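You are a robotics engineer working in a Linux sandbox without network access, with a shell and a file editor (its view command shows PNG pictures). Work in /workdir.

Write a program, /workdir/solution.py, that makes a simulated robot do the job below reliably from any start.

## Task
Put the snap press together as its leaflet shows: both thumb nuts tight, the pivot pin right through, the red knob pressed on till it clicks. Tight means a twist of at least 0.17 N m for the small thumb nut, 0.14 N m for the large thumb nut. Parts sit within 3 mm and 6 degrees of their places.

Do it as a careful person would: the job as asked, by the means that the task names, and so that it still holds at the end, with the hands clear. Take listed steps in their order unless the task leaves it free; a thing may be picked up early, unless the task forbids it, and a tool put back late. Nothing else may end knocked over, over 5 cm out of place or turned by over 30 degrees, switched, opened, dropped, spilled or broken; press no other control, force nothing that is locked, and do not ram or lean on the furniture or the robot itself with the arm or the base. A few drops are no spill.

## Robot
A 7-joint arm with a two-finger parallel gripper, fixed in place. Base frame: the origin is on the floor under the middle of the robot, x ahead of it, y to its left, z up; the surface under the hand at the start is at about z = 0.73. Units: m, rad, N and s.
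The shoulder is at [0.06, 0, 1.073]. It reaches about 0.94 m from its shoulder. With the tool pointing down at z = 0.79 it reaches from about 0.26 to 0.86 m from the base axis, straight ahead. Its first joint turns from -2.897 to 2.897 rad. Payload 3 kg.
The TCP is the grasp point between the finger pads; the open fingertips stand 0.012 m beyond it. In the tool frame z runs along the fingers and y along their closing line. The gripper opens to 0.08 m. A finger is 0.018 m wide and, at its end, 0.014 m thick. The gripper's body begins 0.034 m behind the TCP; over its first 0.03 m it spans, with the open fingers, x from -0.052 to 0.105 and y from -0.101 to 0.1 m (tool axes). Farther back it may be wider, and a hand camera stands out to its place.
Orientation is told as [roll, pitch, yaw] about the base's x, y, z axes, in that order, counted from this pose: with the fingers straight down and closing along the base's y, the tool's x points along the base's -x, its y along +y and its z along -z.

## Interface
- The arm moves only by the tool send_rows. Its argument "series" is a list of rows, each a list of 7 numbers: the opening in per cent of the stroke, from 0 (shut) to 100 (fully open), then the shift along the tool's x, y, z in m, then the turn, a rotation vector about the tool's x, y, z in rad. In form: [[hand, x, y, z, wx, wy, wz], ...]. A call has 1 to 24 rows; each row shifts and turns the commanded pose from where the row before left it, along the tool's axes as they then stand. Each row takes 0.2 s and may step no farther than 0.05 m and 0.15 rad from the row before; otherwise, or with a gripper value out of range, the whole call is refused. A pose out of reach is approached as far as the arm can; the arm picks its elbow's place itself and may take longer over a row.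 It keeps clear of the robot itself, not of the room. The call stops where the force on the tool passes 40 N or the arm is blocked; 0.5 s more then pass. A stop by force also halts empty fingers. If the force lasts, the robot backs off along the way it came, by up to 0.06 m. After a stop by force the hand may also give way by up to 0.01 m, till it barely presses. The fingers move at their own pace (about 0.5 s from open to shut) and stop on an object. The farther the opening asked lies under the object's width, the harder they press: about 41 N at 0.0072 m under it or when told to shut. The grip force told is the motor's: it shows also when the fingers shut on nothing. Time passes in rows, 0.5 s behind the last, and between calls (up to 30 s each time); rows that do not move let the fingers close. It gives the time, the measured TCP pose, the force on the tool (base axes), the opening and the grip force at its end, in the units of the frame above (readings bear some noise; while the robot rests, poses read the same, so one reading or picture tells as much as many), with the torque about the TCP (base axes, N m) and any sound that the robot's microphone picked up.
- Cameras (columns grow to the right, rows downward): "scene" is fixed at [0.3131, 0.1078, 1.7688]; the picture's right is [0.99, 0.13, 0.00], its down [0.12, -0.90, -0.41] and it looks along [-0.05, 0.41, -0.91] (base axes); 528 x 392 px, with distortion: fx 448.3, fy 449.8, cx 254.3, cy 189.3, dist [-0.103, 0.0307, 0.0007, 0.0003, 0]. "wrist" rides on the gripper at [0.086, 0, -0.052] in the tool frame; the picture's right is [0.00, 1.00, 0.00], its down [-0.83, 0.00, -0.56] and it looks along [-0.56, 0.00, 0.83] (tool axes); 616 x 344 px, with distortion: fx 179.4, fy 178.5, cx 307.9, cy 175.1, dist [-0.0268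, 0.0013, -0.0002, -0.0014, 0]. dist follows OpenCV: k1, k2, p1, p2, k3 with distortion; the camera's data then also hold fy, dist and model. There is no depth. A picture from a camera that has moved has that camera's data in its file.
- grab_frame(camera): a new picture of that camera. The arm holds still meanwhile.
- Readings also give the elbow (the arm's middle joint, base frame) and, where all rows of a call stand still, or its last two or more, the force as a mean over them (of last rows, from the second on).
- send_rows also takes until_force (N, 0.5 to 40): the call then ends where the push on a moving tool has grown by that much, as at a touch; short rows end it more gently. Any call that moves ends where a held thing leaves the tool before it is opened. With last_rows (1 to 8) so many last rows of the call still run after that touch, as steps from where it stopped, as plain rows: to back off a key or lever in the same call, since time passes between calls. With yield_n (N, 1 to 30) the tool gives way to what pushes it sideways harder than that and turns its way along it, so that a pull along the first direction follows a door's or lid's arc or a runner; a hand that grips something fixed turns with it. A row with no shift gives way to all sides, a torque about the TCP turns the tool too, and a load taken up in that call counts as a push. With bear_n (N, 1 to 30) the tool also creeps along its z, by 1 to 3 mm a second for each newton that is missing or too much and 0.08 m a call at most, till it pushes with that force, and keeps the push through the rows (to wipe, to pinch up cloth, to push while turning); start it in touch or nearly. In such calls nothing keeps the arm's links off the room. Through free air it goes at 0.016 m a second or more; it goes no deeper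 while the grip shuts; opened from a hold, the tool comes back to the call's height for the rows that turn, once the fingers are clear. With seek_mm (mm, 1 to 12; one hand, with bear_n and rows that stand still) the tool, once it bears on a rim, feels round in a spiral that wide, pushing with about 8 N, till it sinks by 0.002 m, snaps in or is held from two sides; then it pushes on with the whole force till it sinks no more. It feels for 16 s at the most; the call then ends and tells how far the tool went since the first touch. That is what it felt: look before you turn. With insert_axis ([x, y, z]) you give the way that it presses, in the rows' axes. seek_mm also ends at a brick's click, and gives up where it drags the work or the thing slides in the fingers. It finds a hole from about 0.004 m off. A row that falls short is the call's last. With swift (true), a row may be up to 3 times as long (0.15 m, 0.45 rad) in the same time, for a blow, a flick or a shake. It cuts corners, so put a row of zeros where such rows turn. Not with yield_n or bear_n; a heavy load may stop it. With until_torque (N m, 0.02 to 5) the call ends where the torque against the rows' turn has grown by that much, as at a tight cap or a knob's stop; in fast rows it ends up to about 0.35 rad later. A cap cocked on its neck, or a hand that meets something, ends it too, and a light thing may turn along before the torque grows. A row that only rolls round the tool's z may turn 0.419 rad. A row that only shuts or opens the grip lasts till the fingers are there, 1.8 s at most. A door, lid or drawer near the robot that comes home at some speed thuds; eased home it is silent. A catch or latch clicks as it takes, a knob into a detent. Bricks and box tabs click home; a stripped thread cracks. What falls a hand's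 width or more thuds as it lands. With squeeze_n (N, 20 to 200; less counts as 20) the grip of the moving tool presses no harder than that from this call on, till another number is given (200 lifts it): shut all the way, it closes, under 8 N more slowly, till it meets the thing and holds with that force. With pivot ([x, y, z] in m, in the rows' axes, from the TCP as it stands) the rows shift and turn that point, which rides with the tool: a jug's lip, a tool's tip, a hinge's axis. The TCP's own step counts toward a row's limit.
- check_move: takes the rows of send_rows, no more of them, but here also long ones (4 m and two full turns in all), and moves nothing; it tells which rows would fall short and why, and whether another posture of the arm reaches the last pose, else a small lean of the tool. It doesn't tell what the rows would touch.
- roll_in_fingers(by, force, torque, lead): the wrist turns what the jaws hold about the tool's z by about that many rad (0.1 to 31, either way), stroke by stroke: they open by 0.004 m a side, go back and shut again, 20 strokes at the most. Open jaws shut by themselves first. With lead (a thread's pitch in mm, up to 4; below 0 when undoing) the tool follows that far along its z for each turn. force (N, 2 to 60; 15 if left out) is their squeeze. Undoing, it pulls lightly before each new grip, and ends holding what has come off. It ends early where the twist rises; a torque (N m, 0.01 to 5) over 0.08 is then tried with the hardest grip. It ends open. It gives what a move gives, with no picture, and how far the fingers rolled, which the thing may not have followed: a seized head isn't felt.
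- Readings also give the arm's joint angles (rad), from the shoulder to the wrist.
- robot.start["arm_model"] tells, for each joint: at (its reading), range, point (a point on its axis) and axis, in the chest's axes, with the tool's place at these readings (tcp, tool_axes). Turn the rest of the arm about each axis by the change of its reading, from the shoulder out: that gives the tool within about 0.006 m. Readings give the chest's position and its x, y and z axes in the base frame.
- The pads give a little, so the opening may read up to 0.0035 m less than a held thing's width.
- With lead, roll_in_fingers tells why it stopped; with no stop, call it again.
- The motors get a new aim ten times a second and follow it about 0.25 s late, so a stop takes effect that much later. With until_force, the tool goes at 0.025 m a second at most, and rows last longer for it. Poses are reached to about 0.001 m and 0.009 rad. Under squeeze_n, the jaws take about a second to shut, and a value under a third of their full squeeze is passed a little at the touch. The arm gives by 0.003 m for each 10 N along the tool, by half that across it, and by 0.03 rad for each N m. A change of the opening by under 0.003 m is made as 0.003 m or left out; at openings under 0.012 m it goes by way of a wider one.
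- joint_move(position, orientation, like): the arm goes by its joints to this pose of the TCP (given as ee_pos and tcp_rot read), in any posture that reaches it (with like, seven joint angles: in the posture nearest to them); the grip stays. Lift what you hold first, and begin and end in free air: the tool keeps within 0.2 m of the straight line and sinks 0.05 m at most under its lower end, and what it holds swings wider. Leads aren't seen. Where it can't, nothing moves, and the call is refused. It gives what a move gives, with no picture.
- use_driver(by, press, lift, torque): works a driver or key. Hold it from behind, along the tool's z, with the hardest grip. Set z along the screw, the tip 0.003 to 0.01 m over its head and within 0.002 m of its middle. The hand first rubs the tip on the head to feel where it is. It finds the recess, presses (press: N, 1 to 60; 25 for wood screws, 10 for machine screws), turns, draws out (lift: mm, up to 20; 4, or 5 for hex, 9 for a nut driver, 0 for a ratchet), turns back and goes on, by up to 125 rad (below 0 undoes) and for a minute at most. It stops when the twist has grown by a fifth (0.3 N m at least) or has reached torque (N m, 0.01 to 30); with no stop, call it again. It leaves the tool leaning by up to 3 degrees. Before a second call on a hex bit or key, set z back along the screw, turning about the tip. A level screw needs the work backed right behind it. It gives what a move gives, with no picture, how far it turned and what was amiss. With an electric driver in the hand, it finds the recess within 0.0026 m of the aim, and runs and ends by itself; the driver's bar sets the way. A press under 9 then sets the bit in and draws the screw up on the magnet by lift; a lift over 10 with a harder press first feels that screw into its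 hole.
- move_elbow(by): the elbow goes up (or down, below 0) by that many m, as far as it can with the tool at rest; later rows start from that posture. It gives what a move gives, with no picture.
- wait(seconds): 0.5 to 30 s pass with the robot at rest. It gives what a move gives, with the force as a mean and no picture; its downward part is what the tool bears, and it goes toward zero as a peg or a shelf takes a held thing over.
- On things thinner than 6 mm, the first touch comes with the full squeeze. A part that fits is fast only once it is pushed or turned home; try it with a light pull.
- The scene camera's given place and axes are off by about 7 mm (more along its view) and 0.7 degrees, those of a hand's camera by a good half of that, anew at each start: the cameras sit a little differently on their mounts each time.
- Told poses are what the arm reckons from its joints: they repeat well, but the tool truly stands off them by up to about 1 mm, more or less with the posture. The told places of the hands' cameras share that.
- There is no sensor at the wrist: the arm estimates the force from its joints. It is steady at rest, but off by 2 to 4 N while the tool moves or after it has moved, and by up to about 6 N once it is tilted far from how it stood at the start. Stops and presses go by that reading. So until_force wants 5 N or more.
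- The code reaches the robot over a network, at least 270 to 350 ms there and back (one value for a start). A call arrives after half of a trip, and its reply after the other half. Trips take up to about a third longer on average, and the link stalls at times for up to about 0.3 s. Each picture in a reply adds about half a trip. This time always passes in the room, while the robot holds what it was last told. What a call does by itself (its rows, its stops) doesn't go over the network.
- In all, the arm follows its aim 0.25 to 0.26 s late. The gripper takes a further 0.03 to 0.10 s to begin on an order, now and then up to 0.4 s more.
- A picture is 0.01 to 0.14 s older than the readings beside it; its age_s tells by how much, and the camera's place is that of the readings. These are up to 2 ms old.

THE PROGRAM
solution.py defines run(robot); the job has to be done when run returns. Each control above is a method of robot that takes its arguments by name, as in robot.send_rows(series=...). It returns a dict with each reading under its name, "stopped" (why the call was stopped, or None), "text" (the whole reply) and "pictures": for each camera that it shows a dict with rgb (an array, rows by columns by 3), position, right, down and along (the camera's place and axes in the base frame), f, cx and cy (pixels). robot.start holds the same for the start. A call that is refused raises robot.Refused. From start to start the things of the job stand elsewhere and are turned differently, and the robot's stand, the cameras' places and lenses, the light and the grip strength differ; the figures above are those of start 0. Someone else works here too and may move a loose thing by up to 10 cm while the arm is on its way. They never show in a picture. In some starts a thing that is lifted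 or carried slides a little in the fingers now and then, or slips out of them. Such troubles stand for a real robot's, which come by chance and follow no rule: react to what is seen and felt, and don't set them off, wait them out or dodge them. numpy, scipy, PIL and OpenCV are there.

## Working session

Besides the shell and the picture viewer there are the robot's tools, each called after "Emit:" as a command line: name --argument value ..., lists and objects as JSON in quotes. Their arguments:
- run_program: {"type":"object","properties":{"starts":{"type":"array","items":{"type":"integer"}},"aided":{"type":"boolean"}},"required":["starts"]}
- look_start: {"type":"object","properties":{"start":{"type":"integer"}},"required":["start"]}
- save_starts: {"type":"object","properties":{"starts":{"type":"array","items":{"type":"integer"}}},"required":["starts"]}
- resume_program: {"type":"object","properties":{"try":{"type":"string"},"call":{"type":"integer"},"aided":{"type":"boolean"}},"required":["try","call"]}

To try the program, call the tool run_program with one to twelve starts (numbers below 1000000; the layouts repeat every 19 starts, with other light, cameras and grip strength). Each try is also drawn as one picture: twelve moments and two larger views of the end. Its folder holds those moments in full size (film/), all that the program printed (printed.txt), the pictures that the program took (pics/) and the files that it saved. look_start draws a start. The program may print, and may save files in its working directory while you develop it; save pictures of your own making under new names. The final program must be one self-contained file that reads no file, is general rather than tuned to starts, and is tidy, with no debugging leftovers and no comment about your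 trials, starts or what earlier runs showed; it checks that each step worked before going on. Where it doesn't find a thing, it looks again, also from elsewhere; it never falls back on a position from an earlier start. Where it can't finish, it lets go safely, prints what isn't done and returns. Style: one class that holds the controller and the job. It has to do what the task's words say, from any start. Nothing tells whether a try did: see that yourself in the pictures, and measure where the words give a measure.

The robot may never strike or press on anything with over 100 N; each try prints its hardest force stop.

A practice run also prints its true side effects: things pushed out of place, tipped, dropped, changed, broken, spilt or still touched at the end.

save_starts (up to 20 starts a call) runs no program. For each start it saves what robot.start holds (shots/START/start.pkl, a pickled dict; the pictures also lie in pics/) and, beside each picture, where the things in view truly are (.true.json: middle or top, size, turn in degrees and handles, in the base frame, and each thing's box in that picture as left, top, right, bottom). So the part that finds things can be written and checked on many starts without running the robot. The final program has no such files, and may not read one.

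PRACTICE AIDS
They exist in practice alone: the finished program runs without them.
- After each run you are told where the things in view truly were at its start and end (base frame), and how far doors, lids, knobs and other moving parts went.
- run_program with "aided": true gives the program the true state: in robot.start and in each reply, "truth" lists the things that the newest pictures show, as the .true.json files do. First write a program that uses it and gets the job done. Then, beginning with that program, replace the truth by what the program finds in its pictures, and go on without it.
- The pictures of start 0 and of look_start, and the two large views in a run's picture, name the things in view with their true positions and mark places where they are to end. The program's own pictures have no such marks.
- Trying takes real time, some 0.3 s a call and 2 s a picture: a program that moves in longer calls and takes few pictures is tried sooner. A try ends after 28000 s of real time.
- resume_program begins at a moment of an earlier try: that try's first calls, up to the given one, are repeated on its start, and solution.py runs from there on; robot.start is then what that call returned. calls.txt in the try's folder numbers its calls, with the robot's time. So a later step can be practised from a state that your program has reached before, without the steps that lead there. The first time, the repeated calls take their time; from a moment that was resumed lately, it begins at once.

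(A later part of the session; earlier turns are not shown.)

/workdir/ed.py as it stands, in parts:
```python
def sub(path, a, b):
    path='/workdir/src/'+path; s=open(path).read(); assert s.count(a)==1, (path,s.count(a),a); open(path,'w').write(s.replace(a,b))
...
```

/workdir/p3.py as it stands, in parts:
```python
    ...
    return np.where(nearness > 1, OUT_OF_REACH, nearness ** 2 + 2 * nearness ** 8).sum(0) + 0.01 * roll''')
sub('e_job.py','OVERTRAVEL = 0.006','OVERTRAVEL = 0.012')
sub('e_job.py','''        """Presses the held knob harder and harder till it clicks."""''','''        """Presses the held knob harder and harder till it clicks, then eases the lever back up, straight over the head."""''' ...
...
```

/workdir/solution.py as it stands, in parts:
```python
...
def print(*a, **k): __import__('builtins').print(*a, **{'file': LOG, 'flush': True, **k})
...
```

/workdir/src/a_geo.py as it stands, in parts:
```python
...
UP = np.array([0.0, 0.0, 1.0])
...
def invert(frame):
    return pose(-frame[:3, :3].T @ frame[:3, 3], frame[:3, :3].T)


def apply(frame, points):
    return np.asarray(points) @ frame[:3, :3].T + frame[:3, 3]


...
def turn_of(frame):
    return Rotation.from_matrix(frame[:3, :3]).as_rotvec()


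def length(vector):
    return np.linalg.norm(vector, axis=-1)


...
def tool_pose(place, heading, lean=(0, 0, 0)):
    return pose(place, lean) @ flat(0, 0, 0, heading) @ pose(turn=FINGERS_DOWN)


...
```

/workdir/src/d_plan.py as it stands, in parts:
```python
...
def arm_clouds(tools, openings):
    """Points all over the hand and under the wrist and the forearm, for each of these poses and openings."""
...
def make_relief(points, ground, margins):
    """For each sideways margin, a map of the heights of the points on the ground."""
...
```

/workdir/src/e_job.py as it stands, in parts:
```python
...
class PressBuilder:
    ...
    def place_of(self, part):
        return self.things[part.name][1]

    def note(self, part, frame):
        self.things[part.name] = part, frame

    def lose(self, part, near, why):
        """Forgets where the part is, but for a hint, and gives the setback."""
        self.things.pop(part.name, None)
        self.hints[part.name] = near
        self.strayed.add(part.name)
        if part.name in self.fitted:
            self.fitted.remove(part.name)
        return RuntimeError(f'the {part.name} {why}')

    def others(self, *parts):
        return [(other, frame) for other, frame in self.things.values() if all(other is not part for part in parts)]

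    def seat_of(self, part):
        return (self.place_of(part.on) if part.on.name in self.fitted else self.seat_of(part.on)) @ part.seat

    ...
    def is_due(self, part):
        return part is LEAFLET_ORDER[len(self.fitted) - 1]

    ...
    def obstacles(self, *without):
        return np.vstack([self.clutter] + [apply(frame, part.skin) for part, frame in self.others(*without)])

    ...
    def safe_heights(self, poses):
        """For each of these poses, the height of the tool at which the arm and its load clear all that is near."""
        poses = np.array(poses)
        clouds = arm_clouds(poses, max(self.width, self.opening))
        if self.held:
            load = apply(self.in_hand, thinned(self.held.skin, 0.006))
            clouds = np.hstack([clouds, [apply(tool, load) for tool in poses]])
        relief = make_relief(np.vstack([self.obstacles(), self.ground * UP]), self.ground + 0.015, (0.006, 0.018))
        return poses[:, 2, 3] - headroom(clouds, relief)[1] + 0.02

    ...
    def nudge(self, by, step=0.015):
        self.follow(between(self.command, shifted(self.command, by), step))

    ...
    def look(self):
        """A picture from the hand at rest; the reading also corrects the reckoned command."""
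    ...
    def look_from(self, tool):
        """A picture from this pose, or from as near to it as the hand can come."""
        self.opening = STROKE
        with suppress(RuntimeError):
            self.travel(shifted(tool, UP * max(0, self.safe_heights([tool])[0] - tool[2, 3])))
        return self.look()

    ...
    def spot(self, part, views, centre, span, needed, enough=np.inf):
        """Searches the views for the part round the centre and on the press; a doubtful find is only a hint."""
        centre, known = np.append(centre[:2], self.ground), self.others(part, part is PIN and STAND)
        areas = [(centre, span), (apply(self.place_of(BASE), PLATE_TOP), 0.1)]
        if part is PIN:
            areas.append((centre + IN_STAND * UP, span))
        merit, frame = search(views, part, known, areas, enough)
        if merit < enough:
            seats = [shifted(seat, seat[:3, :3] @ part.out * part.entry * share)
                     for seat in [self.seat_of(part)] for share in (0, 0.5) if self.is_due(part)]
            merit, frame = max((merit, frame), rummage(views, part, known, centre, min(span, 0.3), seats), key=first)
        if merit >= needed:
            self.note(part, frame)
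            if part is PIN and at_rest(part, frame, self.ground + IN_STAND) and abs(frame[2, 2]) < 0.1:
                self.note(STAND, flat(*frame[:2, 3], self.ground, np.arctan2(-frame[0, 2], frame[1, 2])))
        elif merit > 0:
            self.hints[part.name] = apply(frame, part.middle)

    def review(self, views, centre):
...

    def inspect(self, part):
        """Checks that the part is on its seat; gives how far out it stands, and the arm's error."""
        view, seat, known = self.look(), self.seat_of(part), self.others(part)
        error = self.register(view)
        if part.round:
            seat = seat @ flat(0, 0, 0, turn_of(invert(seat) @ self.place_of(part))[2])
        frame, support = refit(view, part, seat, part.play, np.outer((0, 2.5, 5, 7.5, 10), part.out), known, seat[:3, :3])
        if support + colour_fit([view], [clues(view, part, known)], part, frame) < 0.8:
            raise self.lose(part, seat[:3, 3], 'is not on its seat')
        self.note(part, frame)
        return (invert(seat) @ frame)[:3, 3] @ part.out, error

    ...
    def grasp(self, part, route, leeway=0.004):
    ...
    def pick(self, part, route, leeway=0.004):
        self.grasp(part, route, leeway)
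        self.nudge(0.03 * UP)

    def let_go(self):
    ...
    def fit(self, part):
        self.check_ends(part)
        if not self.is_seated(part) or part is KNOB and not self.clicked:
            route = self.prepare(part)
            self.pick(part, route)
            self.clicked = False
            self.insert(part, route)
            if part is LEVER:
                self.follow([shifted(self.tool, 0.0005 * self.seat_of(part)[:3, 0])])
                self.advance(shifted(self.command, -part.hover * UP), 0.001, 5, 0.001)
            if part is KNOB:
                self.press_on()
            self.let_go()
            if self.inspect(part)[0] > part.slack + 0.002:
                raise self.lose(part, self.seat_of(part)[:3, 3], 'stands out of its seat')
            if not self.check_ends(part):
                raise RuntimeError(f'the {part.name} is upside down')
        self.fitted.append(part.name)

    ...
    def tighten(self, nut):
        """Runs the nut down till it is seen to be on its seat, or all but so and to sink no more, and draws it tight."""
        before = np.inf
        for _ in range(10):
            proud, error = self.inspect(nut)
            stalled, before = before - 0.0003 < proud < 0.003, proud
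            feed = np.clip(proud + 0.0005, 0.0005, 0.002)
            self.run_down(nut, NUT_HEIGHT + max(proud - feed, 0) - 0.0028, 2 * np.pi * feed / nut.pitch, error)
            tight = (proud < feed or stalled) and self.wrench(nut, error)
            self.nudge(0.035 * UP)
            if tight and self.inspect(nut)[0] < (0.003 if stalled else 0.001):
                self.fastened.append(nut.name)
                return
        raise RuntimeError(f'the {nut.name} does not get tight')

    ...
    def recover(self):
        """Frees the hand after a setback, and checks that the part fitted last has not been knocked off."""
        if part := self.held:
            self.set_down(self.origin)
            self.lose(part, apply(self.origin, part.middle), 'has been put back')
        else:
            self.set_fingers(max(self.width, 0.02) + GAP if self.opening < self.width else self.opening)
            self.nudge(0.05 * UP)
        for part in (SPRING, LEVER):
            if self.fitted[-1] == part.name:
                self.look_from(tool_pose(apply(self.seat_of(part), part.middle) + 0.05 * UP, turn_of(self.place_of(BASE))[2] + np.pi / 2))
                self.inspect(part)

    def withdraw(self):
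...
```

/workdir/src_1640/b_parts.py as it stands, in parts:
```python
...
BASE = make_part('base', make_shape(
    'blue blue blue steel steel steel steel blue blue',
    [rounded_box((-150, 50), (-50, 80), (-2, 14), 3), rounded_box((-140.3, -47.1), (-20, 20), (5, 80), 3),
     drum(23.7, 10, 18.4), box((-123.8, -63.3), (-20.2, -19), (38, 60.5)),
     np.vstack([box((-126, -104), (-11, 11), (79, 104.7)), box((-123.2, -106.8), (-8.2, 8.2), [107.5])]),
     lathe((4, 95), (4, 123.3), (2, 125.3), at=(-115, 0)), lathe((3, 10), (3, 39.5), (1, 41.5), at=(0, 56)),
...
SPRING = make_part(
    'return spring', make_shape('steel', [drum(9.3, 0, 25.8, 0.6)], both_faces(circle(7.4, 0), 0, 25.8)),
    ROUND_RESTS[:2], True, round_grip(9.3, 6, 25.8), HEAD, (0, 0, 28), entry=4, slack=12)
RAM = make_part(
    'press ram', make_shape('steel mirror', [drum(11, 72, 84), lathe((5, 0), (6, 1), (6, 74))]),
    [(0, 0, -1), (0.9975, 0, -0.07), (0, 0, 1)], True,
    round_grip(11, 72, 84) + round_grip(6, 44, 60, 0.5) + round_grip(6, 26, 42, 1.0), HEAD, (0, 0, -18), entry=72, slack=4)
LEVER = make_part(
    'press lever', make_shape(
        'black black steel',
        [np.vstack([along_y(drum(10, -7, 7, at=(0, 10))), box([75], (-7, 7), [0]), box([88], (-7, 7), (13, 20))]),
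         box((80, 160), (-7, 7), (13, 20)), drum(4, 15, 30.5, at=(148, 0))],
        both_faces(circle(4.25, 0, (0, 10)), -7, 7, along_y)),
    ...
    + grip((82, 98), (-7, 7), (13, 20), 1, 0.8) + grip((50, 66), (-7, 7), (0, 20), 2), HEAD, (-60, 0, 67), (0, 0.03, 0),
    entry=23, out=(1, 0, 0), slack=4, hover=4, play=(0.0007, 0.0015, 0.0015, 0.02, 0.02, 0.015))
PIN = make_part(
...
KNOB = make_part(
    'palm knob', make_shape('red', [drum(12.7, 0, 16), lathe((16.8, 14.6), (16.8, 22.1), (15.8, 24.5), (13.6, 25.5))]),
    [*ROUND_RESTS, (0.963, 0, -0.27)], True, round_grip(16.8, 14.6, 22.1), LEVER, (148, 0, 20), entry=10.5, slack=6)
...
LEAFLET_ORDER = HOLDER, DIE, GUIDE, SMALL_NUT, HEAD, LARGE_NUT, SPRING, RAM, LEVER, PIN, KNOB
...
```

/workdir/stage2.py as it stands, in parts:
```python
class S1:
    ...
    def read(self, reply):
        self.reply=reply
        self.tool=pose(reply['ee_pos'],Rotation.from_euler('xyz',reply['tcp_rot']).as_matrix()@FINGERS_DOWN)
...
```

View /workdir/v/a.png

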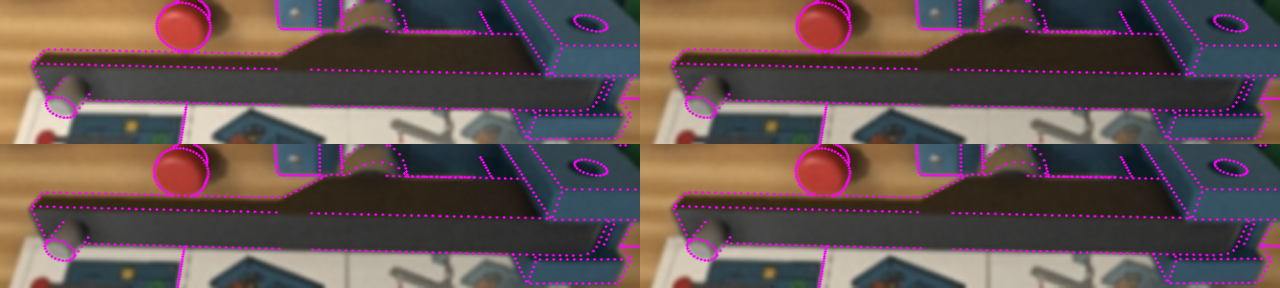

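```bash
cd /workdir && cat > p4.py <<'E'
exec(open('ed.py').read())
sub('e_job.py','''        """Forgets where the part is, but for a hint, and gives the setback."""''','''        """Forgets where the part is, but for a hint, and gives the setback; the steps from its own on are to do again."""''')
sub('e_job.py','''            self.fitted.remove(part.name)
''','''            del self.fitted[self.fitted.index(part.name):]
            self.fastened = [name for name in self.fastened if name in self.fitted]
''')
sub('e_job.py','''        """For each of these poses, the height of the tool at which the arm and its load clear all that is near."""
        poses = np.array(poses)
        clouds = arm_clouds(poses, max(self.width, self.opening))
''','''        """For each of these poses, the height of the tool at which the arm and its load clear all that may be near."""
        poses = np.array(poses)
        clouds = np.hstack([arm_clouds(poses, opening) for opening in (self.width, max(self.opening, self.held_width or 0))])
''')
sub('e_job.py','''        relief = make_relief(np.vstack([self.obstacles(), self.ground * UP]), self.ground + 0.015, (0.006, 0.018))
''','''        unsure = [apply(self.seat_of(part), part.skin) for part in LEAFLET_ORDER if part.name in self.strayed and self.is_due(part)]
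        relief = make_relief(np.vstack([self.obstacles(), *unsure, self.ground * UP]), self.ground + 0.015, (0.006, 0.018))
''')
sub('e_job.py','(self.width, max(self.opening, self.held_width or 0))])','(self.width, self.opening)])')
sub('e_job.py','''    def inspect(self, part):
        """Checks that the part is on its seat; gives how far out it stands, and the arm's error."""
        view, seat, known = self.look(), self.seat_of(part), self.others(part)
''','''    def look_beside(self, part):
        """A picture of the part's seat from the front of the press."""
        return self.look_from(tool_pose(apply(self.seat_of(part), part.middle) + 0.05 * UP, turn_of(self.place_of(BASE))[2] + np.pi / 2))

    def inspect(self, part, view):
        """Checks that the part is on its seat; gives how far out it stands, and the arm's error."""
        seat, known = self.seat_of(part), self.others(part)
''')
sub('e_job.py','''        self.note(part, frame)
        return (invert(seat) @ frame)[:3, 3] @ part.out, error
''','''        self.note(part, frame)
        proud = (invert(seat) @ frame)[:3, 3] @ part.out
        if proud > part.slack + 0.002:
            raise self.lose(part, seat[:3, 3], 'stands out of its seat')
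        return proud, error
''')
sub('e_job.py','''            if self.inspect(part)[0] > part.slack + 0.002:
                raise self.lose(part, self.seat_of(part)[:3, 3], 'stands out of its seat')
''','''            self.inspect(part, self.look_beside(part) if part is LEVER else self.look())
''')
sub('e_job.py','proud, error = self.inspect(nut)','proud, error = self.inspect(nut, self.look())')
sub('e_job.py','self.inspect(nut)[0]','self.inspect(nut, self.look())[0]')
sub('e_job.py','''        for part in (SPRING, LEVER):
            if self.fitted[-1] == part.name:
                self.look_from(tool_pose(apply(self.seat_of(part), part.middle) + 0.05 * UP, turn_of(self.place_of(BASE))[2] + np.pi / 2))
                self.inspect(part)
''','''        for part, next_on in (SPRING, RAM), (LEVER, KNOB):
            if part.name in self.fitted and next_on.name not in self.fitted:
                self.inspect(part, self.look_beside(part))
''')
sub('e_job.py','and checks that the part fitted last has not been knocked off."""','and checks that no loosely set part has been knocked off."""')
sub('e_job.py','''        self.grasp(part, route, leeway)
        self.nudge(0.03 * UP)
''','''        """Takes the part up, drawing it straight out first if it is in its seat."""
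        self.grasp(part, route, leeway)
        seat = self.seat_of(part)
        if length((seat - self.origin)[:3, 3]) < part.entry and seat[:3, 2] @ self.origin[:3, 2] > 0.98:
            self.nudge(seat[:3, :3] @ part.out * (part.entry + 0.003), 0.004)
        self.nudge(0.03 * UP)
''')
sub('b_parts.py','entry=23, out=(1, 0, 0), slack=4, hover=4','entry=23, out=(1, 0, 0), hover=4')
E
python3 p4.py; grep -n "def wrap" -A14 tail.py | grep inspect; cat x5.py
```

```text
109-        if name == 'inspect': log(f'    seat {a[0].name}{versus(a[0], me.place_of(a[0]))}')
110-        if name in ('advance', 'inspect'): log(f'    {name} -> {1000*(r if name == "advance" else r[0]):.1f}')
SETBACKS = 30
def run(robot):
    me = begin(robot)
    rng = np.random.default_rng(int(robot.start['pictures']['wrist']['rgb'].sum()) if robot.start.get('pictures') else 0)
    drops = {p.name for p in LEAFLET_ORDER} - set(DONE)
    plain = PressBuilder.follow
    def follow(self, poses, openings=None, **options):
        if self.held and self.held.name in drops and len(poses) > 7 and not options:
            drops.remove(self.held.name)
            k = int(rng.integers(1, min(len(poses) - 4, 17)))
            log(f'== DROP {self.held.name} from {inp(poses[k + 1])}')
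            return plain(self, poses[:k + 3] + [poses[k + 2]] * 4, [0] * k + [self.held_width + 0.012] * 4 + [0] * 3)
        return plain(self, poses, openings, **options)
    PressBuilder.follow = follow
    def tighten(self, nut):
        proud, error = self.inspect(nut)
        self.run_down(nut, NUT_HEIGHT + max(proud - 0.002, 0) - 0.0036, 8, error); self.nudge(0.035 * UP); self.inspect(nut)
        self.fastened.append(nut.name)
    PressBuilder.tighten = tighten
    try: me.build()
    finally: save(me, 'end')
DONE = []
```

```bash
cd /workdir && wc -l src/*.py && python3 mk.py x1.py && python3 -c "import ast;ast.parse(open('solution.py').read());print('ok')" && cat x1.py && cat mk.py
```

```text
  166 src/a_geo.py
  141 src/b_parts.py
  417 src/c_see.py
  199 src/d_plan.py
  672 src/e_job.py
 1595 total
ok
def run(robot):
    me = begin(robot)
    try: me.build()
    finally: save(me, 'end')
import sys,glob
# mk.py experiment.py [state.pkl]   |   mk.py final
s=''.join(open(f).read() for f in sorted(glob.glob('/workdir/src/*.py')))
if sys.argv[1]!='final':
    s+=open('/workdir/tail.py').read()+'BLOB = %r\n'%(open(sys.argv[2],'rb').read() if len(sys.argv)>2 else None)+open(sys.argv[1]).read()
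open('/workdir/solution.py','w').write(s);compile(s,'s','exec')
```

```bash
cd /workdir && sed -n 1,520p src/e_job.py
```

```text
# ---------------------------------------------------------------- the job

BENCH = 0.73
PARKING = 2.5
SETBACKS, SAME_SETBACKS = 24, 6
TOO_FAR = 'out of reach'
YAWS = np.radians(np.arange(0, 360, 30))
NUT_HEIGHT = 0.018
SNUG, TIGHT = 0.26, 0.38
IN_STAND = 0.02
OVERTRAVEL = 0.012
COLUMN_TOP = -0.072, 0, 0.08
PLATE_TOP = -0.05, 0.015, 0.014
WORK_AREA = -0.05, -0.05, 0
BEHIND_PIN = 0, 0, -0.0265
WALLS = np.array([(1, 0, 0, 0.56), (0, -1, 0, 0.37)])
SURVEY = ((0.22, -0.2, 0.22, 0, 0.2), (-0.04, -0.2, 0.22, 0, 0.2), (-0.3, -0.2, 0.22, 0, 0.2),
          (-0.06, 0, 0.17, -1.3, 0), (-0.04, 0, 0.17, 0, 0), (-0.06, 0, 0.17, 1.57, 0),
          (-0.3, -0.08, 0.24, 2.9, -0.4), (-0.04, -0.08, 0.24, 2.9, -0.4), (0.22, -0.08, 0.24, 2.8, -0.4))


class PressBuilder:
    """Finds the parts with the cameras and fits them one by one. A setback is a RuntimeError."""

    def __init__(self, robot):
        self.robot = robot
        self.clicked = False
        self.take_in(robot.start)
        self.mount = invert(self.tool) @ make_view(robot.start['pictures']['wrist']).camera
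        self.command, self.opening = self.tool, STROKE
        self.ground = BENCH
        self.things, self.hints = {}, {}
        self.fitted, self.fastened, self.shunned, self.strayed = [BASE.name], [], [], set()
        self.clutter = np.zeros((0, 3))
        self.held = self.held_width = self.in_hand = self.origin = None

    # ------------------------------------------------------------ what is where

    def place_of(self, part):
        return self.things[part.name][1]

    def note(self, part, frame):
        self.things[part.name] = part, frame

    def lose(self, part, near, why):
        """Forgets where the part is, but for a hint, and gives the setback; the steps from its own on are to do again."""
        self.things.pop(part.name, None)
        self.hints[part.name] = near
        self.strayed.add(part.name)
        if part.name in self.fitted:
            del self.fitted[self.fitted.index(part.name):]
            self.fastened = [name for name in self.fastened if name in self.fitted]
        return RuntimeError(f'the {part.name} {why}')

    def others(self, *parts):
        return [(other, frame) for other, frame in self.things.values() if all(other is not part for part in parts)]

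    def seat_of(self, part):
        return (self.place_of(part.on) if part.on.name in self.fitted else self.seat_of(part.on)) @ part.seat

    def loose(self):
        return [part for part in LEAFLET_ORDER if part.name in self.things and part.name not in self.fitted]

    def is_due(self, part):
        return part is LEAFLET_ORDER[len(self.fitted) - 1]

    def is_seated(self, part):
        offset = invert(self.seat_of(part)) @ self.place_of(part)
        askew = 1 - offset[2, 2] if part.round else 3 - np.trace(offset[:3, :3])
        return self.is_due(part) and length(offset[:3, 3]) < part.slack and askew < 0.005

    def obstacles(self, *without):
        return np.vstack([self.clutter] + [apply(frame, part.skin) for part, frame in self.others(*without)])

    def room(self, obstacles):
        relief = make_relief(obstacles, self.ground, MARGINS)
        return SimpleNamespace(walls=(WALLS @ invert(self.place_of(BASE))).T, shunned=self.shunned, **vars(relief))

    # ------------------------------------------------------------ moving

    def take_in(self, reply):
        self.tool = pose(reply['ee_pos'], Rotation.from_euler('xyz', reply['tcp_rot']).as_matrix() @ FINGERS_DOWN)
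        self.width, self.force = reply['width'], np.array(reply['contact_force'])
        self.clicked |= any(line.startswith('heard') and 'snap' in line for line in reply.get('text', '').splitlines())
        return reply

    def follow(self, poses, openings=None, **options):
        """Takes the tool through the poses; tells why it stopped on the way, if it did."""
        hands = 100 * np.array(openings or [self.opening] * len(poses)) / STROKE
        for first in range(0, len(poses), 24):
            path = [self.command] + poses[first:first + 24]
            steps = [invert(before) @ after for before, after in zip(path, path[1:])]
            rows = [np.r_[hand, step[:3, 3], turn_of(step)].round(9).tolist() for hand, step in zip(hands[first:], steps)]
            reply = self.take_in(self.robot.send_rows(series=rows, **options))
            stopped = reply['stopped'] or (TOO_FAR if TOO_FAR in reply['text'] else None)
            self.command = self.tool if stopped or 'bear_n' in options else path[-1]
            self.check_hold()
            if stopped:
                return stopped
        return None

    def check_hold(self):
        if self.held and self.width < self.held_width - 0.003:
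            part, self.held = self.held, None
            raise self.lose(part, apply(self.tool @ self.in_hand, part.middle), 'slipped out of the fingers')

    def set_fingers(self, opening):
        self.opening = min(opening, STROKE)
        self.follow([self.command] * 3)

    def sail(self, poses):
        """Takes the tool through poses in free air; if it meets something, it backs off the way it came."""
        way = [self.command] + poses
        stopped = self.follow(poses)
        if stopped:
            self.shunned.append(poses[-1])
            reached = np.argmin([length((tool - self.tool)[:3].ravel() * np.tile([1, 1, 1, 5], 3)) for tool in way])
            self.follow(between(self.command, way[max(reached - 3, 0)], 0.015))
            raise RuntimeError(f'the way is blocked: {stopped}')

    def glide(self, target):
        self.sail(between(self.command, target, 0.015))

    def safe_heights(self, poses):
        """For each of these poses, the height of the tool at which the arm and its load clear all that may be near."""
        poses = np.array(poses)
        clouds = np.hstack([arm_clouds(poses, opening) for opening in (self.width, self.opening)])
        if self.held:
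            load = apply(self.in_hand, thinned(self.held.skin, 0.006))
            clouds = np.hstack([clouds, [apply(tool, load) for tool in poses]])
        unsure = [apply(self.seat_of(part), part.skin) for part in LEAFLET_ORDER if part.name in self.strayed and self.is_due(part)]
        relief = make_relief(np.vstack([self.obstacles(), *unsure, self.ground * UP]), self.ground + 0.015, (0.006, 0.018))
        return poses[:, 2, 3] - headroom(clouds, relief)[1] + 0.02

    def travel(self, target):
        """Goes to the target in one low arch over all that stands on the way."""
        way = [self.command] + between(self.command, target, 0.02)
        heights = np.maximum(self.safe_heights(way), [tool[2, 3] for tool in way])
        heights = np.minimum(np.maximum.accumulate(heights), np.maximum.accumulate(heights[::-1])[::-1])
        heights = (heights - 0.025 * abs(np.subtract.outer(*[range(len(way))] * 2))).max(1)
        arch = [shifted(tool, UP * (height - tool[2, 3])) for tool, height in zip(way, heights)]
        self.sail(between(self.command, arch[0], 0.025) + arch + arch[-1:] + between(arch[-1], target, 0.025))

    def advance(self, target, step, force, beyond=0.0):
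        """Goes straight to the target, and so far beyond, till something is touched; gives the way left to it."""
        way = unit(target[:3, 3] - self.command[:3, 3])
        if self.follow(between(self.command, shifted(target, beyond * way), step), until_force=force) == TOO_FAR:
            raise RuntimeError(f'the way is blocked: {TOO_FAR}')
        return (target[:3, 3] - self.tool[:3, 3]) @ way

    def nudge(self, by, step=0.015):
        self.follow(between(self.command, shifted(self.command, by), step))

    # ------------------------------------------------------------ looking

    def look(self):
        """A picture from the hand at rest; the reading also corrects the reckoned command."""
        self.take_in(self.robot.wait(seconds=0.5))
        self.check_hold()
        miss = invert(self.command) @ self.tool
        self.command = self.command @ pose(miss[:3, 3] / 2, turn_of(miss) / 2)
        view = make_view(self.robot.grab_frame(camera='wrist')['pictures']['wrist'])
        view.tool, view.camera, view.blockers = self.tool, self.tool @ self.mount, hand_shapes(self.tool, self.width)
        return view

    def look_from(self, tool):
        """A picture from this pose, or from as near to it as the hand can come."""
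        self.opening = STROKE
        with suppress(RuntimeError):
            self.travel(shifted(tool, UP * max(0, self.safe_heights([tool])[0] - tool[2, 3])))
        return self.look()

    def look_over(self, press):
        heading = turn_of(press)[2] + np.pi / 2
        return [self.look_from(tool_pose(apply(press, (x, y, z)), heading + turn, -lean * press[:3, 0]))
                for x, y, z, turn, lean in SURVEY]

    def look_round(self, spot):
        """Close pictures of a spot from three sides, from within reach and clear of the walls."""
        for wall in WALLS @ invert(self.place_of(BASE)):
            spot = spot + wall[:3] * max(0.18 - wall[:3] @ spot - wall[3], 0)
        offset = (spot - SHOULDER) * [1, 1, 0]
        above = np.append(SHOULDER[:2], self.ground + 0.14) + unit(offset) * np.clip(length(offset), 0.36, 0.72)
        return [self.look_from(tool_pose(above, np.arctan2(above[1], above[0]) + turn)) for turn in (-1.1, 0.9, 2.9)]

    def find_base(self):
        """The rough pose of the base, from the scene camera or else from the hand's camera."""
        scene = make_view(self.robot.grab_frame(camera='scene')['pictures']['scene'])
        merit, frame = search([scene], BASE, [], [(np.array([0.4, 0, BENCH]), 0.85)])
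        for bearing in (0, 0.5, 1, -0.5, -1):
            if merit < LIKELY:
                ahead = flat(0, 0, BENCH, bearing)
                view = self.look_from(tool_pose(apply(ahead, (0.48, 0, 0.3)), bearing, -0.2 * ahead[:3, 1]))
                merit, frame = search([view], BASE, [], [(apply(ahead, (0.65, 0, 0)), 0.3)])
        if merit < LIKELY:
            raise RuntimeError('the base of the press is not in sight')
        return frame

    def feel_height(self, press):
        """Touches the top of the column with the fingertips; gives how much higher it is than it looked."""
        touch = tool_pose(apply(press, COLUMN_TOP) + FINGERTIP * UP, turn_of(press)[2] + np.pi)
        self.opening = 0.012
        self.travel(shifted(touch, 0.07 * UP))
        self.advance(shifted(touch, 0.006 * UP), 0.005, 7)
        higher = self.advance(touch, 0.0007, 6, 0.008)
        self.nudge(0.07 * UP)
        return higher if abs(higher) < 0.006 else 0.0

    def measure_base(self, views, guess):
        """Fits the base, at the guess's height, and the camera's mount together; gives both and the support."""
        guess = flat(*guess[:3, 3], turn_of(guess)[2])

        def place(values):
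            return guess @ pose(values[:3], values[3:6]), [view.tool @ self.mount @ pose(values[6:9], values[9:]) for view in views]

        values, support = fit_edges(views, BASE, place, [0.01, 0.01, 1e-5, 0.003, 0.003, 0.05] + [0.004] * 3 + [0.01] * 3,
                                    reaches=(16, 12, 9, 6, 4, 3, 2, 1.5, 1.5))
        return place(values)[0], self.mount @ pose(values[6:9], values[9:]), support

    def survey(self):
        """Measures the base and the camera's mount, then looks for all the rest."""
        guess = self.find_base()
        views = self.look_over(guess)
        _, other = search(views, BASE, [], [(np.append(apply(guess, BASE.middle)[:2], BENCH), 0.2)])
        press, _, support = max((self.measure_base(views, shifted(frame, UP * (BENCH - frame[2, 3])))
                                 for frame in (guess, other) if frame is not None), key=lambda fit: fit[2])
        if support < 0.55:
            raise RuntimeError('the base of the press is not where it seemed to be')
        press, self.mount, _ = self.measure_base(views, shifted(press, UP * self.feel_height(press)))
        self.ground = press[2, 3] - 0.0005
        self.note(BASE, press)
        self.note(LEAFLET, max((fit_pose(views, LEAFLET, press @ flat(along, 0, 0), UNSURE, self.others(), (12, 8, 5, 3, 2))
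                                for along in np.arange(-0.06, 0.17, 0.03)), key=itemgetter(1))[0])
        for part in SEARCH_ORDER:
            self.spot(part, views, apply(press, WORK_AREA), 0.46, PROBABLE, SURE)
        self.clutter = strange_things(views, self.others(), np.append(apply(press, WORK_AREA)[:2], self.ground))
        self.explain_clutter()

    def explain_clutter(self):
        known = np.vstack([apply(frame, part.skin[::5]) for part, frame in self.others()])
        self.clutter = self.clutter[cKDTree(known[:, :2]).query(self.clutter[:, :2])[0] > 0.02]

    def spot(self, part, views, centre, span, needed, enough=np.inf):
        """Searches the views for the part round the centre and on the press; a doubtful find is only a hint."""
        centre, known = np.append(centre[:2], self.ground), self.others(part, part is PIN and STAND)
        areas = [(centre, span), (apply(self.place_of(BASE), PLATE_TOP), 0.1)]
        if part is PIN:
            areas.append((centre + IN_STAND * UP, span))
        merit, frame = search(views, part, known, areas, enough)
        if merit < enough:
            seats = [shifted(seat, seat[:3, :3] @ part.out * part.entry * share)
                     for seat in [self.seat_of(part)] for share in (0, 0.5) if self.is_due(part)]
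            merit, frame = max((merit, frame), rummage(views, part, known, centre, min(span, 0.3), seats), key=first)
        if merit >= needed:
            self.note(part, frame)
            if part is PIN and at_rest(part, frame, self.ground + IN_STAND) and abs(frame[2, 2]) < 0.1:
                self.note(STAND, flat(*frame[:2, 3], self.ground, np.arctan2(-frame[0, 2], frame[1, 2])))
        elif merit > 0:
            self.hints[part.name] = apply(frame, part.middle)

    def review(self, views, centre):
        """Forgets the loose parts near the centre that the views show to be gone."""
        for part in self.loose():
            frame, known = self.place_of(part), self.others(part)
            if length(frame[:3, 3] - centre) < 0.2 and colour_fit(views, [clues(view, part, known) for view in views], part, frame) < -0.1:
                self.lose(part, apply(frame, part.middle), 'has been moved')

    def find(self, part):
        """Looks for a missing part: from close by where there is a hint of it, and all over the bench."""
        views = []
        for close, needed in (True, PROBABLE), (False, PROBABLE), (True, LIKELY):
            centre = self.hints.pop(part.name, None) if close else apply(self.place_of(BASE), WORK_AREA)
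            if centre is not None:
                views += self.look_round(centre) if close else self.look_over(self.place_of(BASE))
                self.review(views, centre)
                self.spot(part, views, centre, 0.2 if close else 0.6, needed)
            if part.name in self.things:
                self.explain_clutter()
                return
        raise RuntimeError(f'the {part.name} is not in sight')

    def track(self, part, views):
        """Corrects the pose of a loose part from close by."""
        frame, known = self.place_of(part), self.others(part)
        frame, support = fit_pose(views, part, frame, STANDING if frame[2, 2] > 0.998 else STILL, known, (4, 3, 2, 1.5, 1.5))
        if support + colour_fit(views[-1:], [clues(views[-1], part, known)], part, frame) < 0.6:
            raise self.lose(part, apply(frame, part.middle), 'is not where it was')
        self.note(part, frame)
        return frame

    def register(self, view):
        """Shifts the view's camera till the base fits; gives the arm's error at this posture."""
        camera, press, known = view.camera, self.place_of(BASE), self.others(BASE)
        if self.held:
            known.append((self.held, self.tool @ self.in_hand))
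        return -fit_edges([view], BASE, lambda by: (press, [shifted(camera, by)]), (0.001, 0.001, 0.0004), known, (3, 2, 1.5))[0]

    def measure_hold(self, view):
        """Measures how the held part sits in the fingers, where it may have slid down."""
        slides = np.outer((-2.5, 0, 2.5, 5, 7.5, 10), -self.tool[2, :3])
        frame, _ = refit(view, self.held, self.tool @ self.in_hand, GRIPPED, slides, self.others(), self.tool[:3, :3], 0.02)
        self.in_hand = invert(self.tool) @ frame

    def aim(self, part, spin):
        """Measures the held part and its seat in one picture; gives the pose of the tool with the part there."""
        view = self.look()
        self.measure_hold(view)
        error, frame = self.register(view), self.place_of(part.on)
        if part.on is not BASE:
            known = self.others(part.on) + [(part, self.tool @ self.in_hand)]
            frame, _ = fit_pose([view], part.on, frame, part.on.play, known, (4, 3, 2, 1.5, 1.5), frame[:3, :3])
        return shifted(frame @ part.seat @ spin @ invert(self.in_hand), error + part.hover * UP)

    def look_beside(self, part):
        """A picture of the part's seat from the front of the press."""
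        return self.look_from(tool_pose(apply(self.seat_of(part), part.middle) + 0.05 * UP, turn_of(self.place_of(BASE))[2] + np.pi / 2))

    def inspect(self, part, view):
        """Checks that the part is on its seat; gives how far out it stands, and the arm's error."""
        seat, known = self.seat_of(part), self.others(part)
        error = self.register(view)
        if part.round:
            seat = seat @ flat(0, 0, 0, turn_of(invert(seat) @ self.place_of(part))[2])
        frame, support = refit(view, part, seat, part.play, np.outer((0, 2.5, 5, 7.5, 10), part.out), known, seat[:3, :3])
        if support + colour_fit([view], [clues(view, part, known)], part, frame) < 0.8:
            raise self.lose(part, seat[:3, 3], 'is not on its seat')
        self.note(part, frame)
        proud = (invert(seat) @ frame)[:3, 3] @ part.out
        if proud > part.slack + 0.002:
            raise self.lose(part, seat[:3, 3], 'stands out of its seat')
        return proud, error

    # ------------------------------------------------------------ handling

    def plan(self, part, *without):
        """The best way to take the part straight to its seat."""
        room = self.room(self.obstacles(part, *without))
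        return carry(part, station(part, self.place_of(part), room), station(part, self.seat_of(part), room))

    def free_spot(self, obstacles):
        """The roomiest bare place on the bench in front of the press, well within reach."""
        spots = apply(self.place_of(BASE), box(np.arange(-0.24, 0.3, 0.02), np.arange(-0.32, -0.13, 0.02), [0]))
        spots[:, 2] = self.ground
        space = cKDTree(thinned(obstacles * [1, 1, 0], 0.005)).query(spots * [1, 1, 0])[0]
        return spots[np.argmin(0.3 * abs(length((spots - SHOULDER)[:, :2]) - 0.56) - np.minimum(space, 0.13))]

    def parking(self, part, *without):
        """The best way to set the part down elsewhere; its cost includes the way on, by two more stops at the most."""
        obstacles = self.obstacles(part, *without)
        room, spot = self.room(obstacles), self.free_spot(obstacles)
        stops = [station(part, resting(part, rest, spot, yaw), room) for rest in part.rests[:3]
                 for yaw in (YAWS[:1] if part.round and abs(rest[2, 2]) > 0.99 else YAWS)]
        end = station(part, self.seat_of(part), room)
        onward = [min(carry(part, stop, end).cost, rolling(part, stop.frame, room).cost,
                      36 - 4 * stop.frame[2, :3] @ end.frame[2, :3]) for stop in stops]
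        for _ in range(2):
            onward = [min(cost, PARKING + best_stop(part, stop, stops, onward).cost) for stop, cost in zip(stops, onward)]
        return best_stop(part, station(part, self.place_of(part), room), stops, onward)

    def grasp(self, part, route, leeway=0.004):
        self.opening = route.width + GAP
        self.travel(shifted(self.place_of(part) @ route.hold, 0.04 * UP))
        views = [self.look()]
        grasp = self.track(part, views) @ route.hold
        self.glide(shifted(grasp, 0.025 * UP))
        if self.advance(grasp, 0.004, 7) > 0.0035:
            raise self.lose(part, grasp[:3, 3], 'has something in the way of the fingers')
        views.append(self.look())
        grasp = self.track(part, views) @ route.hold
        if length(grasp[:3, 3] - self.tool[:3, 3]) > 0.001:
            self.advance(grasp, 0.002, 7)
        off_centre = (invert(self.tool) @ grasp)[:3, 3] * [1, 0, 1]
        self.set_fingers(0)
        if abs(self.width - route.width) > leeway:
            raise self.lose(part, grasp[:3, 3], 'is not gripped as meant')
        self.held, self.held_width, self.in_hand = part, self.width, pose(off_centre) @ invert(route.hold)
        self.origin = self.things.pop(part.name)[1]

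    def pick(self, part, route, leeway=0.004):
        """Takes the part up, drawing it straight out first if it is in its seat."""
        self.grasp(part, route, leeway)
        seat = self.seat_of(part)
        if length((seat - self.origin)[:3, 3]) < part.entry and seat[:3, 2] @ self.origin[:3, 2] > 0.98:
            self.nudge(seat[:3, :3] @ part.out * (part.entry + 0.003), 0.004)
        self.nudge(0.03 * UP)

    def let_go(self):
        part, self.held = self.held, None
        self.note(part, self.tool @ self.in_hand)
        self.set_fingers(self.held_width + GAP)
        self.nudge(0.035 * UP)

    def set_down(self, goal):
        """Sets the held part down, by touch."""
        self.travel(shifted(goal @ invert(self.in_hand), 0.03 * UP))
        self.measure_hold(self.look())
        if self.advance(shifted(goal @ invert(self.in_hand), 0.006 * UP), 0.004, 7) < 0.002:
            self.advance(goal @ invert(self.in_hand), 0.001, 6, OVERTRAVEL)
        self.let_go()

    def park(self, part, route):
        self.pick(part, route)
        self.set_down(on_ground(part, route.goal, self.ground))
        self.note(part, toppled(part, self.place_of(part), self.ground))

    def roll_over(self, part, route):
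        self.grasp(part, route)
        self.follow([shifted(frame @ invert(self.in_hand), 0.0005 * UP) for frame in rolling_over(part, self.origin)])
        self.let_go()
        self.note(part, toppled(part, self.place_of(part), self.ground))

    def fetch(self, part):
        """Takes a part that no proper hold can get at into the open, where it has to be looked at anew."""
        frame, obstacles = self.place_of(part), self.obstacles(part)
        rough, room, spot = roughly_held(part, frame), self.room(obstacles), self.free_spot(obstacles)
        stops = [station(rough, resting(part, frame, spot, yaw), room) for yaw in YAWS]
        route = best_stop(rough, station(rough, frame, room), stops, np.zeros(len(stops)), 1)
        if route.cost >= OUT_OF_REACH:
            raise self.lose(part, apply(frame, part.middle), 'lies where the hand cannot get at it')
        self.pick(part, route, route.width - 0.003)
        self.set_down(route.goal)
        self.lose(part, spot, 'has been fetched')
        self.find(part)

    def make_room(self, part):
        """Sets the part aside if it isn't flat on the bench, or if the parts before it would shut it in."""
        frame, obstacles = self.place_of(part), self.obstacles(part)
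        before = [apply(self.seat_of(other), other.skin) for other in LEAFLET_ORDER[:LEAFLET_ORDER.index(part)]]
        now, later = ((part.costs + station(part, frame, self.room(np.vstack([obstacles, *more]))).costs).min()
                      for more in ([], before))
        settled = at_rest(part, frame, self.ground) or part is PIN and at_rest(part, frame, self.ground + IN_STAND)
        if later > now + PARKING or not (settled or self.is_due(part)):
            route = self.parking(part)
            if route.cost < OUT_OF_REACH:
                self.park(part, route)

    def prepare(self, part):
        """The way to the seat, after changing whatever hinders it much: a neighbour's place, or the part's own lie."""
        for _ in range(6):
            route, frame = self.plan(part), self.place_of(part)
            if route.cost < PARKING + 1:
                return route
            roll = rolling(part, frame, self.room(self.obstacles(part)))
            if roll.cost < min(route.cost, 10):
                self.roll_over(part, roll)
                continue
            ends = np.array([frame[:3, 3], self.seat_of(part)[:3, 3]])
            near = [other for other in self.loose() if other is not part
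                    and length(ends - self.place_of(other)[:3, 3]).min() < 0.13 + other.radius]
            options = [(self.parking(part).cost, part)]
            options += [(min(self.plan(part, other).cost, self.parking(part, other).cost + PARKING) + 0.5, other) for other in near]
            cost, other = min(options, key=first)
            if route.cost < min(cost + PARKING, OUT_OF_REACH):
                return route
            aside = self.parking(other)
            if max(cost, aside.cost) < OUT_OF_REACH:
                self.park(other, aside)
            else:
                self.fetch(part)
        raise RuntimeError(f'there is no way to bring the {part.name} to its seat')

    # ------------------------------------------------------------ the steps

    def push_on(self, part, spin, out):
        """Measures anew how far out of its seat the held part stands, and pushes it on; gives the way left."""
        left = (self.tool - self.aim(part, spin))[:3, 3] @ out
        return left - MM + self.advance(shifted(self.command, -out * MM), 0.002, 10, max(left, 0) + OVERTRAVEL)

    def insert(self, part, route):
        """Brings the held part to its seat, feeling for the way in where it catches."""
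        seat = self.seat_of(part)
        spin, out = invert(seat) @ route.goal, seat[:3, :3] @ part.out
        self.travel(shifted(route.goal @ invert(self.in_hand), out * (part.entry + 0.025) + part.hover * UP))
        for _ in range(3):
            self.glide(shifted(self.aim(part, spin), out * (part.entry + 0.006)))
            home = self.aim(part, spin)
            self.glide(shifted(home, out * (part.entry + 0.003)))
            left = self.advance(home, 0.002, 8, OVERTRAVEL)
            if left > part.slack:
                left = self.push_on(part, spin, out)
            if left > part.slack:
                self.follow([self.command] * 3, bear_n=12, seek_mm=3, insert_axis=(-out @ self.tool[:3, :3]).tolist())
                left = self.push_on(part, spin, out)
            if MM - OVERTRAVEL < left < part.slack:
                return
            self.nudge(out * (part.entry + 0.02 - left), 0.005)
        raise RuntimeError(f'the {part.name} does not go home')

    def press_on(self):
        """Presses the held knob harder and harder till it clicks, then eases the lever back up, straight over the head."""
        start = self.force[2]
        for _ in range(12):
            if self.clicked or self.force[2] - start > 26:
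                break
            self.nudge(-0.002 * UP, 0.001)
        self.follow(between(self.command, self.tool, 0.002))
        if not self.clicked:
            self.nudge((KNOB.entry + 0.01) * UP, 0.005)
            raise RuntimeError(f'the {KNOB.name} does not click')
        self.note(LEVER, self.seat_of(LEVER))
        self.nudge((self.seat_of(KNOB) - self.command @ self.in_hand)[:3, 3], 0.002)

    def check_ends(self, part):
        """Looks closely which end is up, if a standing part with like ends has been lost; tells whether all is as thought."""
        frame = self.place_of(part)
        if not part.mark or part.name not in self.strayed or abs(frame[2, 2]) < 0.99:
            return True
        upright, peered = frame if frame[2, 2] > 0 else turned_over(part, frame), peered_at(part)
        poses = station(peered, upright, self.room(self.obstacles(part)))
        if poses.costs.min() >= OUT_OF_REACH:
            return True
        self.opening, close = STROKE, poses.tools[np.argmin(poses.costs + peered.costs)]
        self.travel(shifted(close, 0.04 * UP))
        self.advance(close, 0.004, 7)
        view = self.look()
        upright, support = fit_pose([view], part, upright, STANDING, self.others(part))
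        if support < 0.4:
            raise self.lose(part, frame[:3, 3], 'is not where it was')
```

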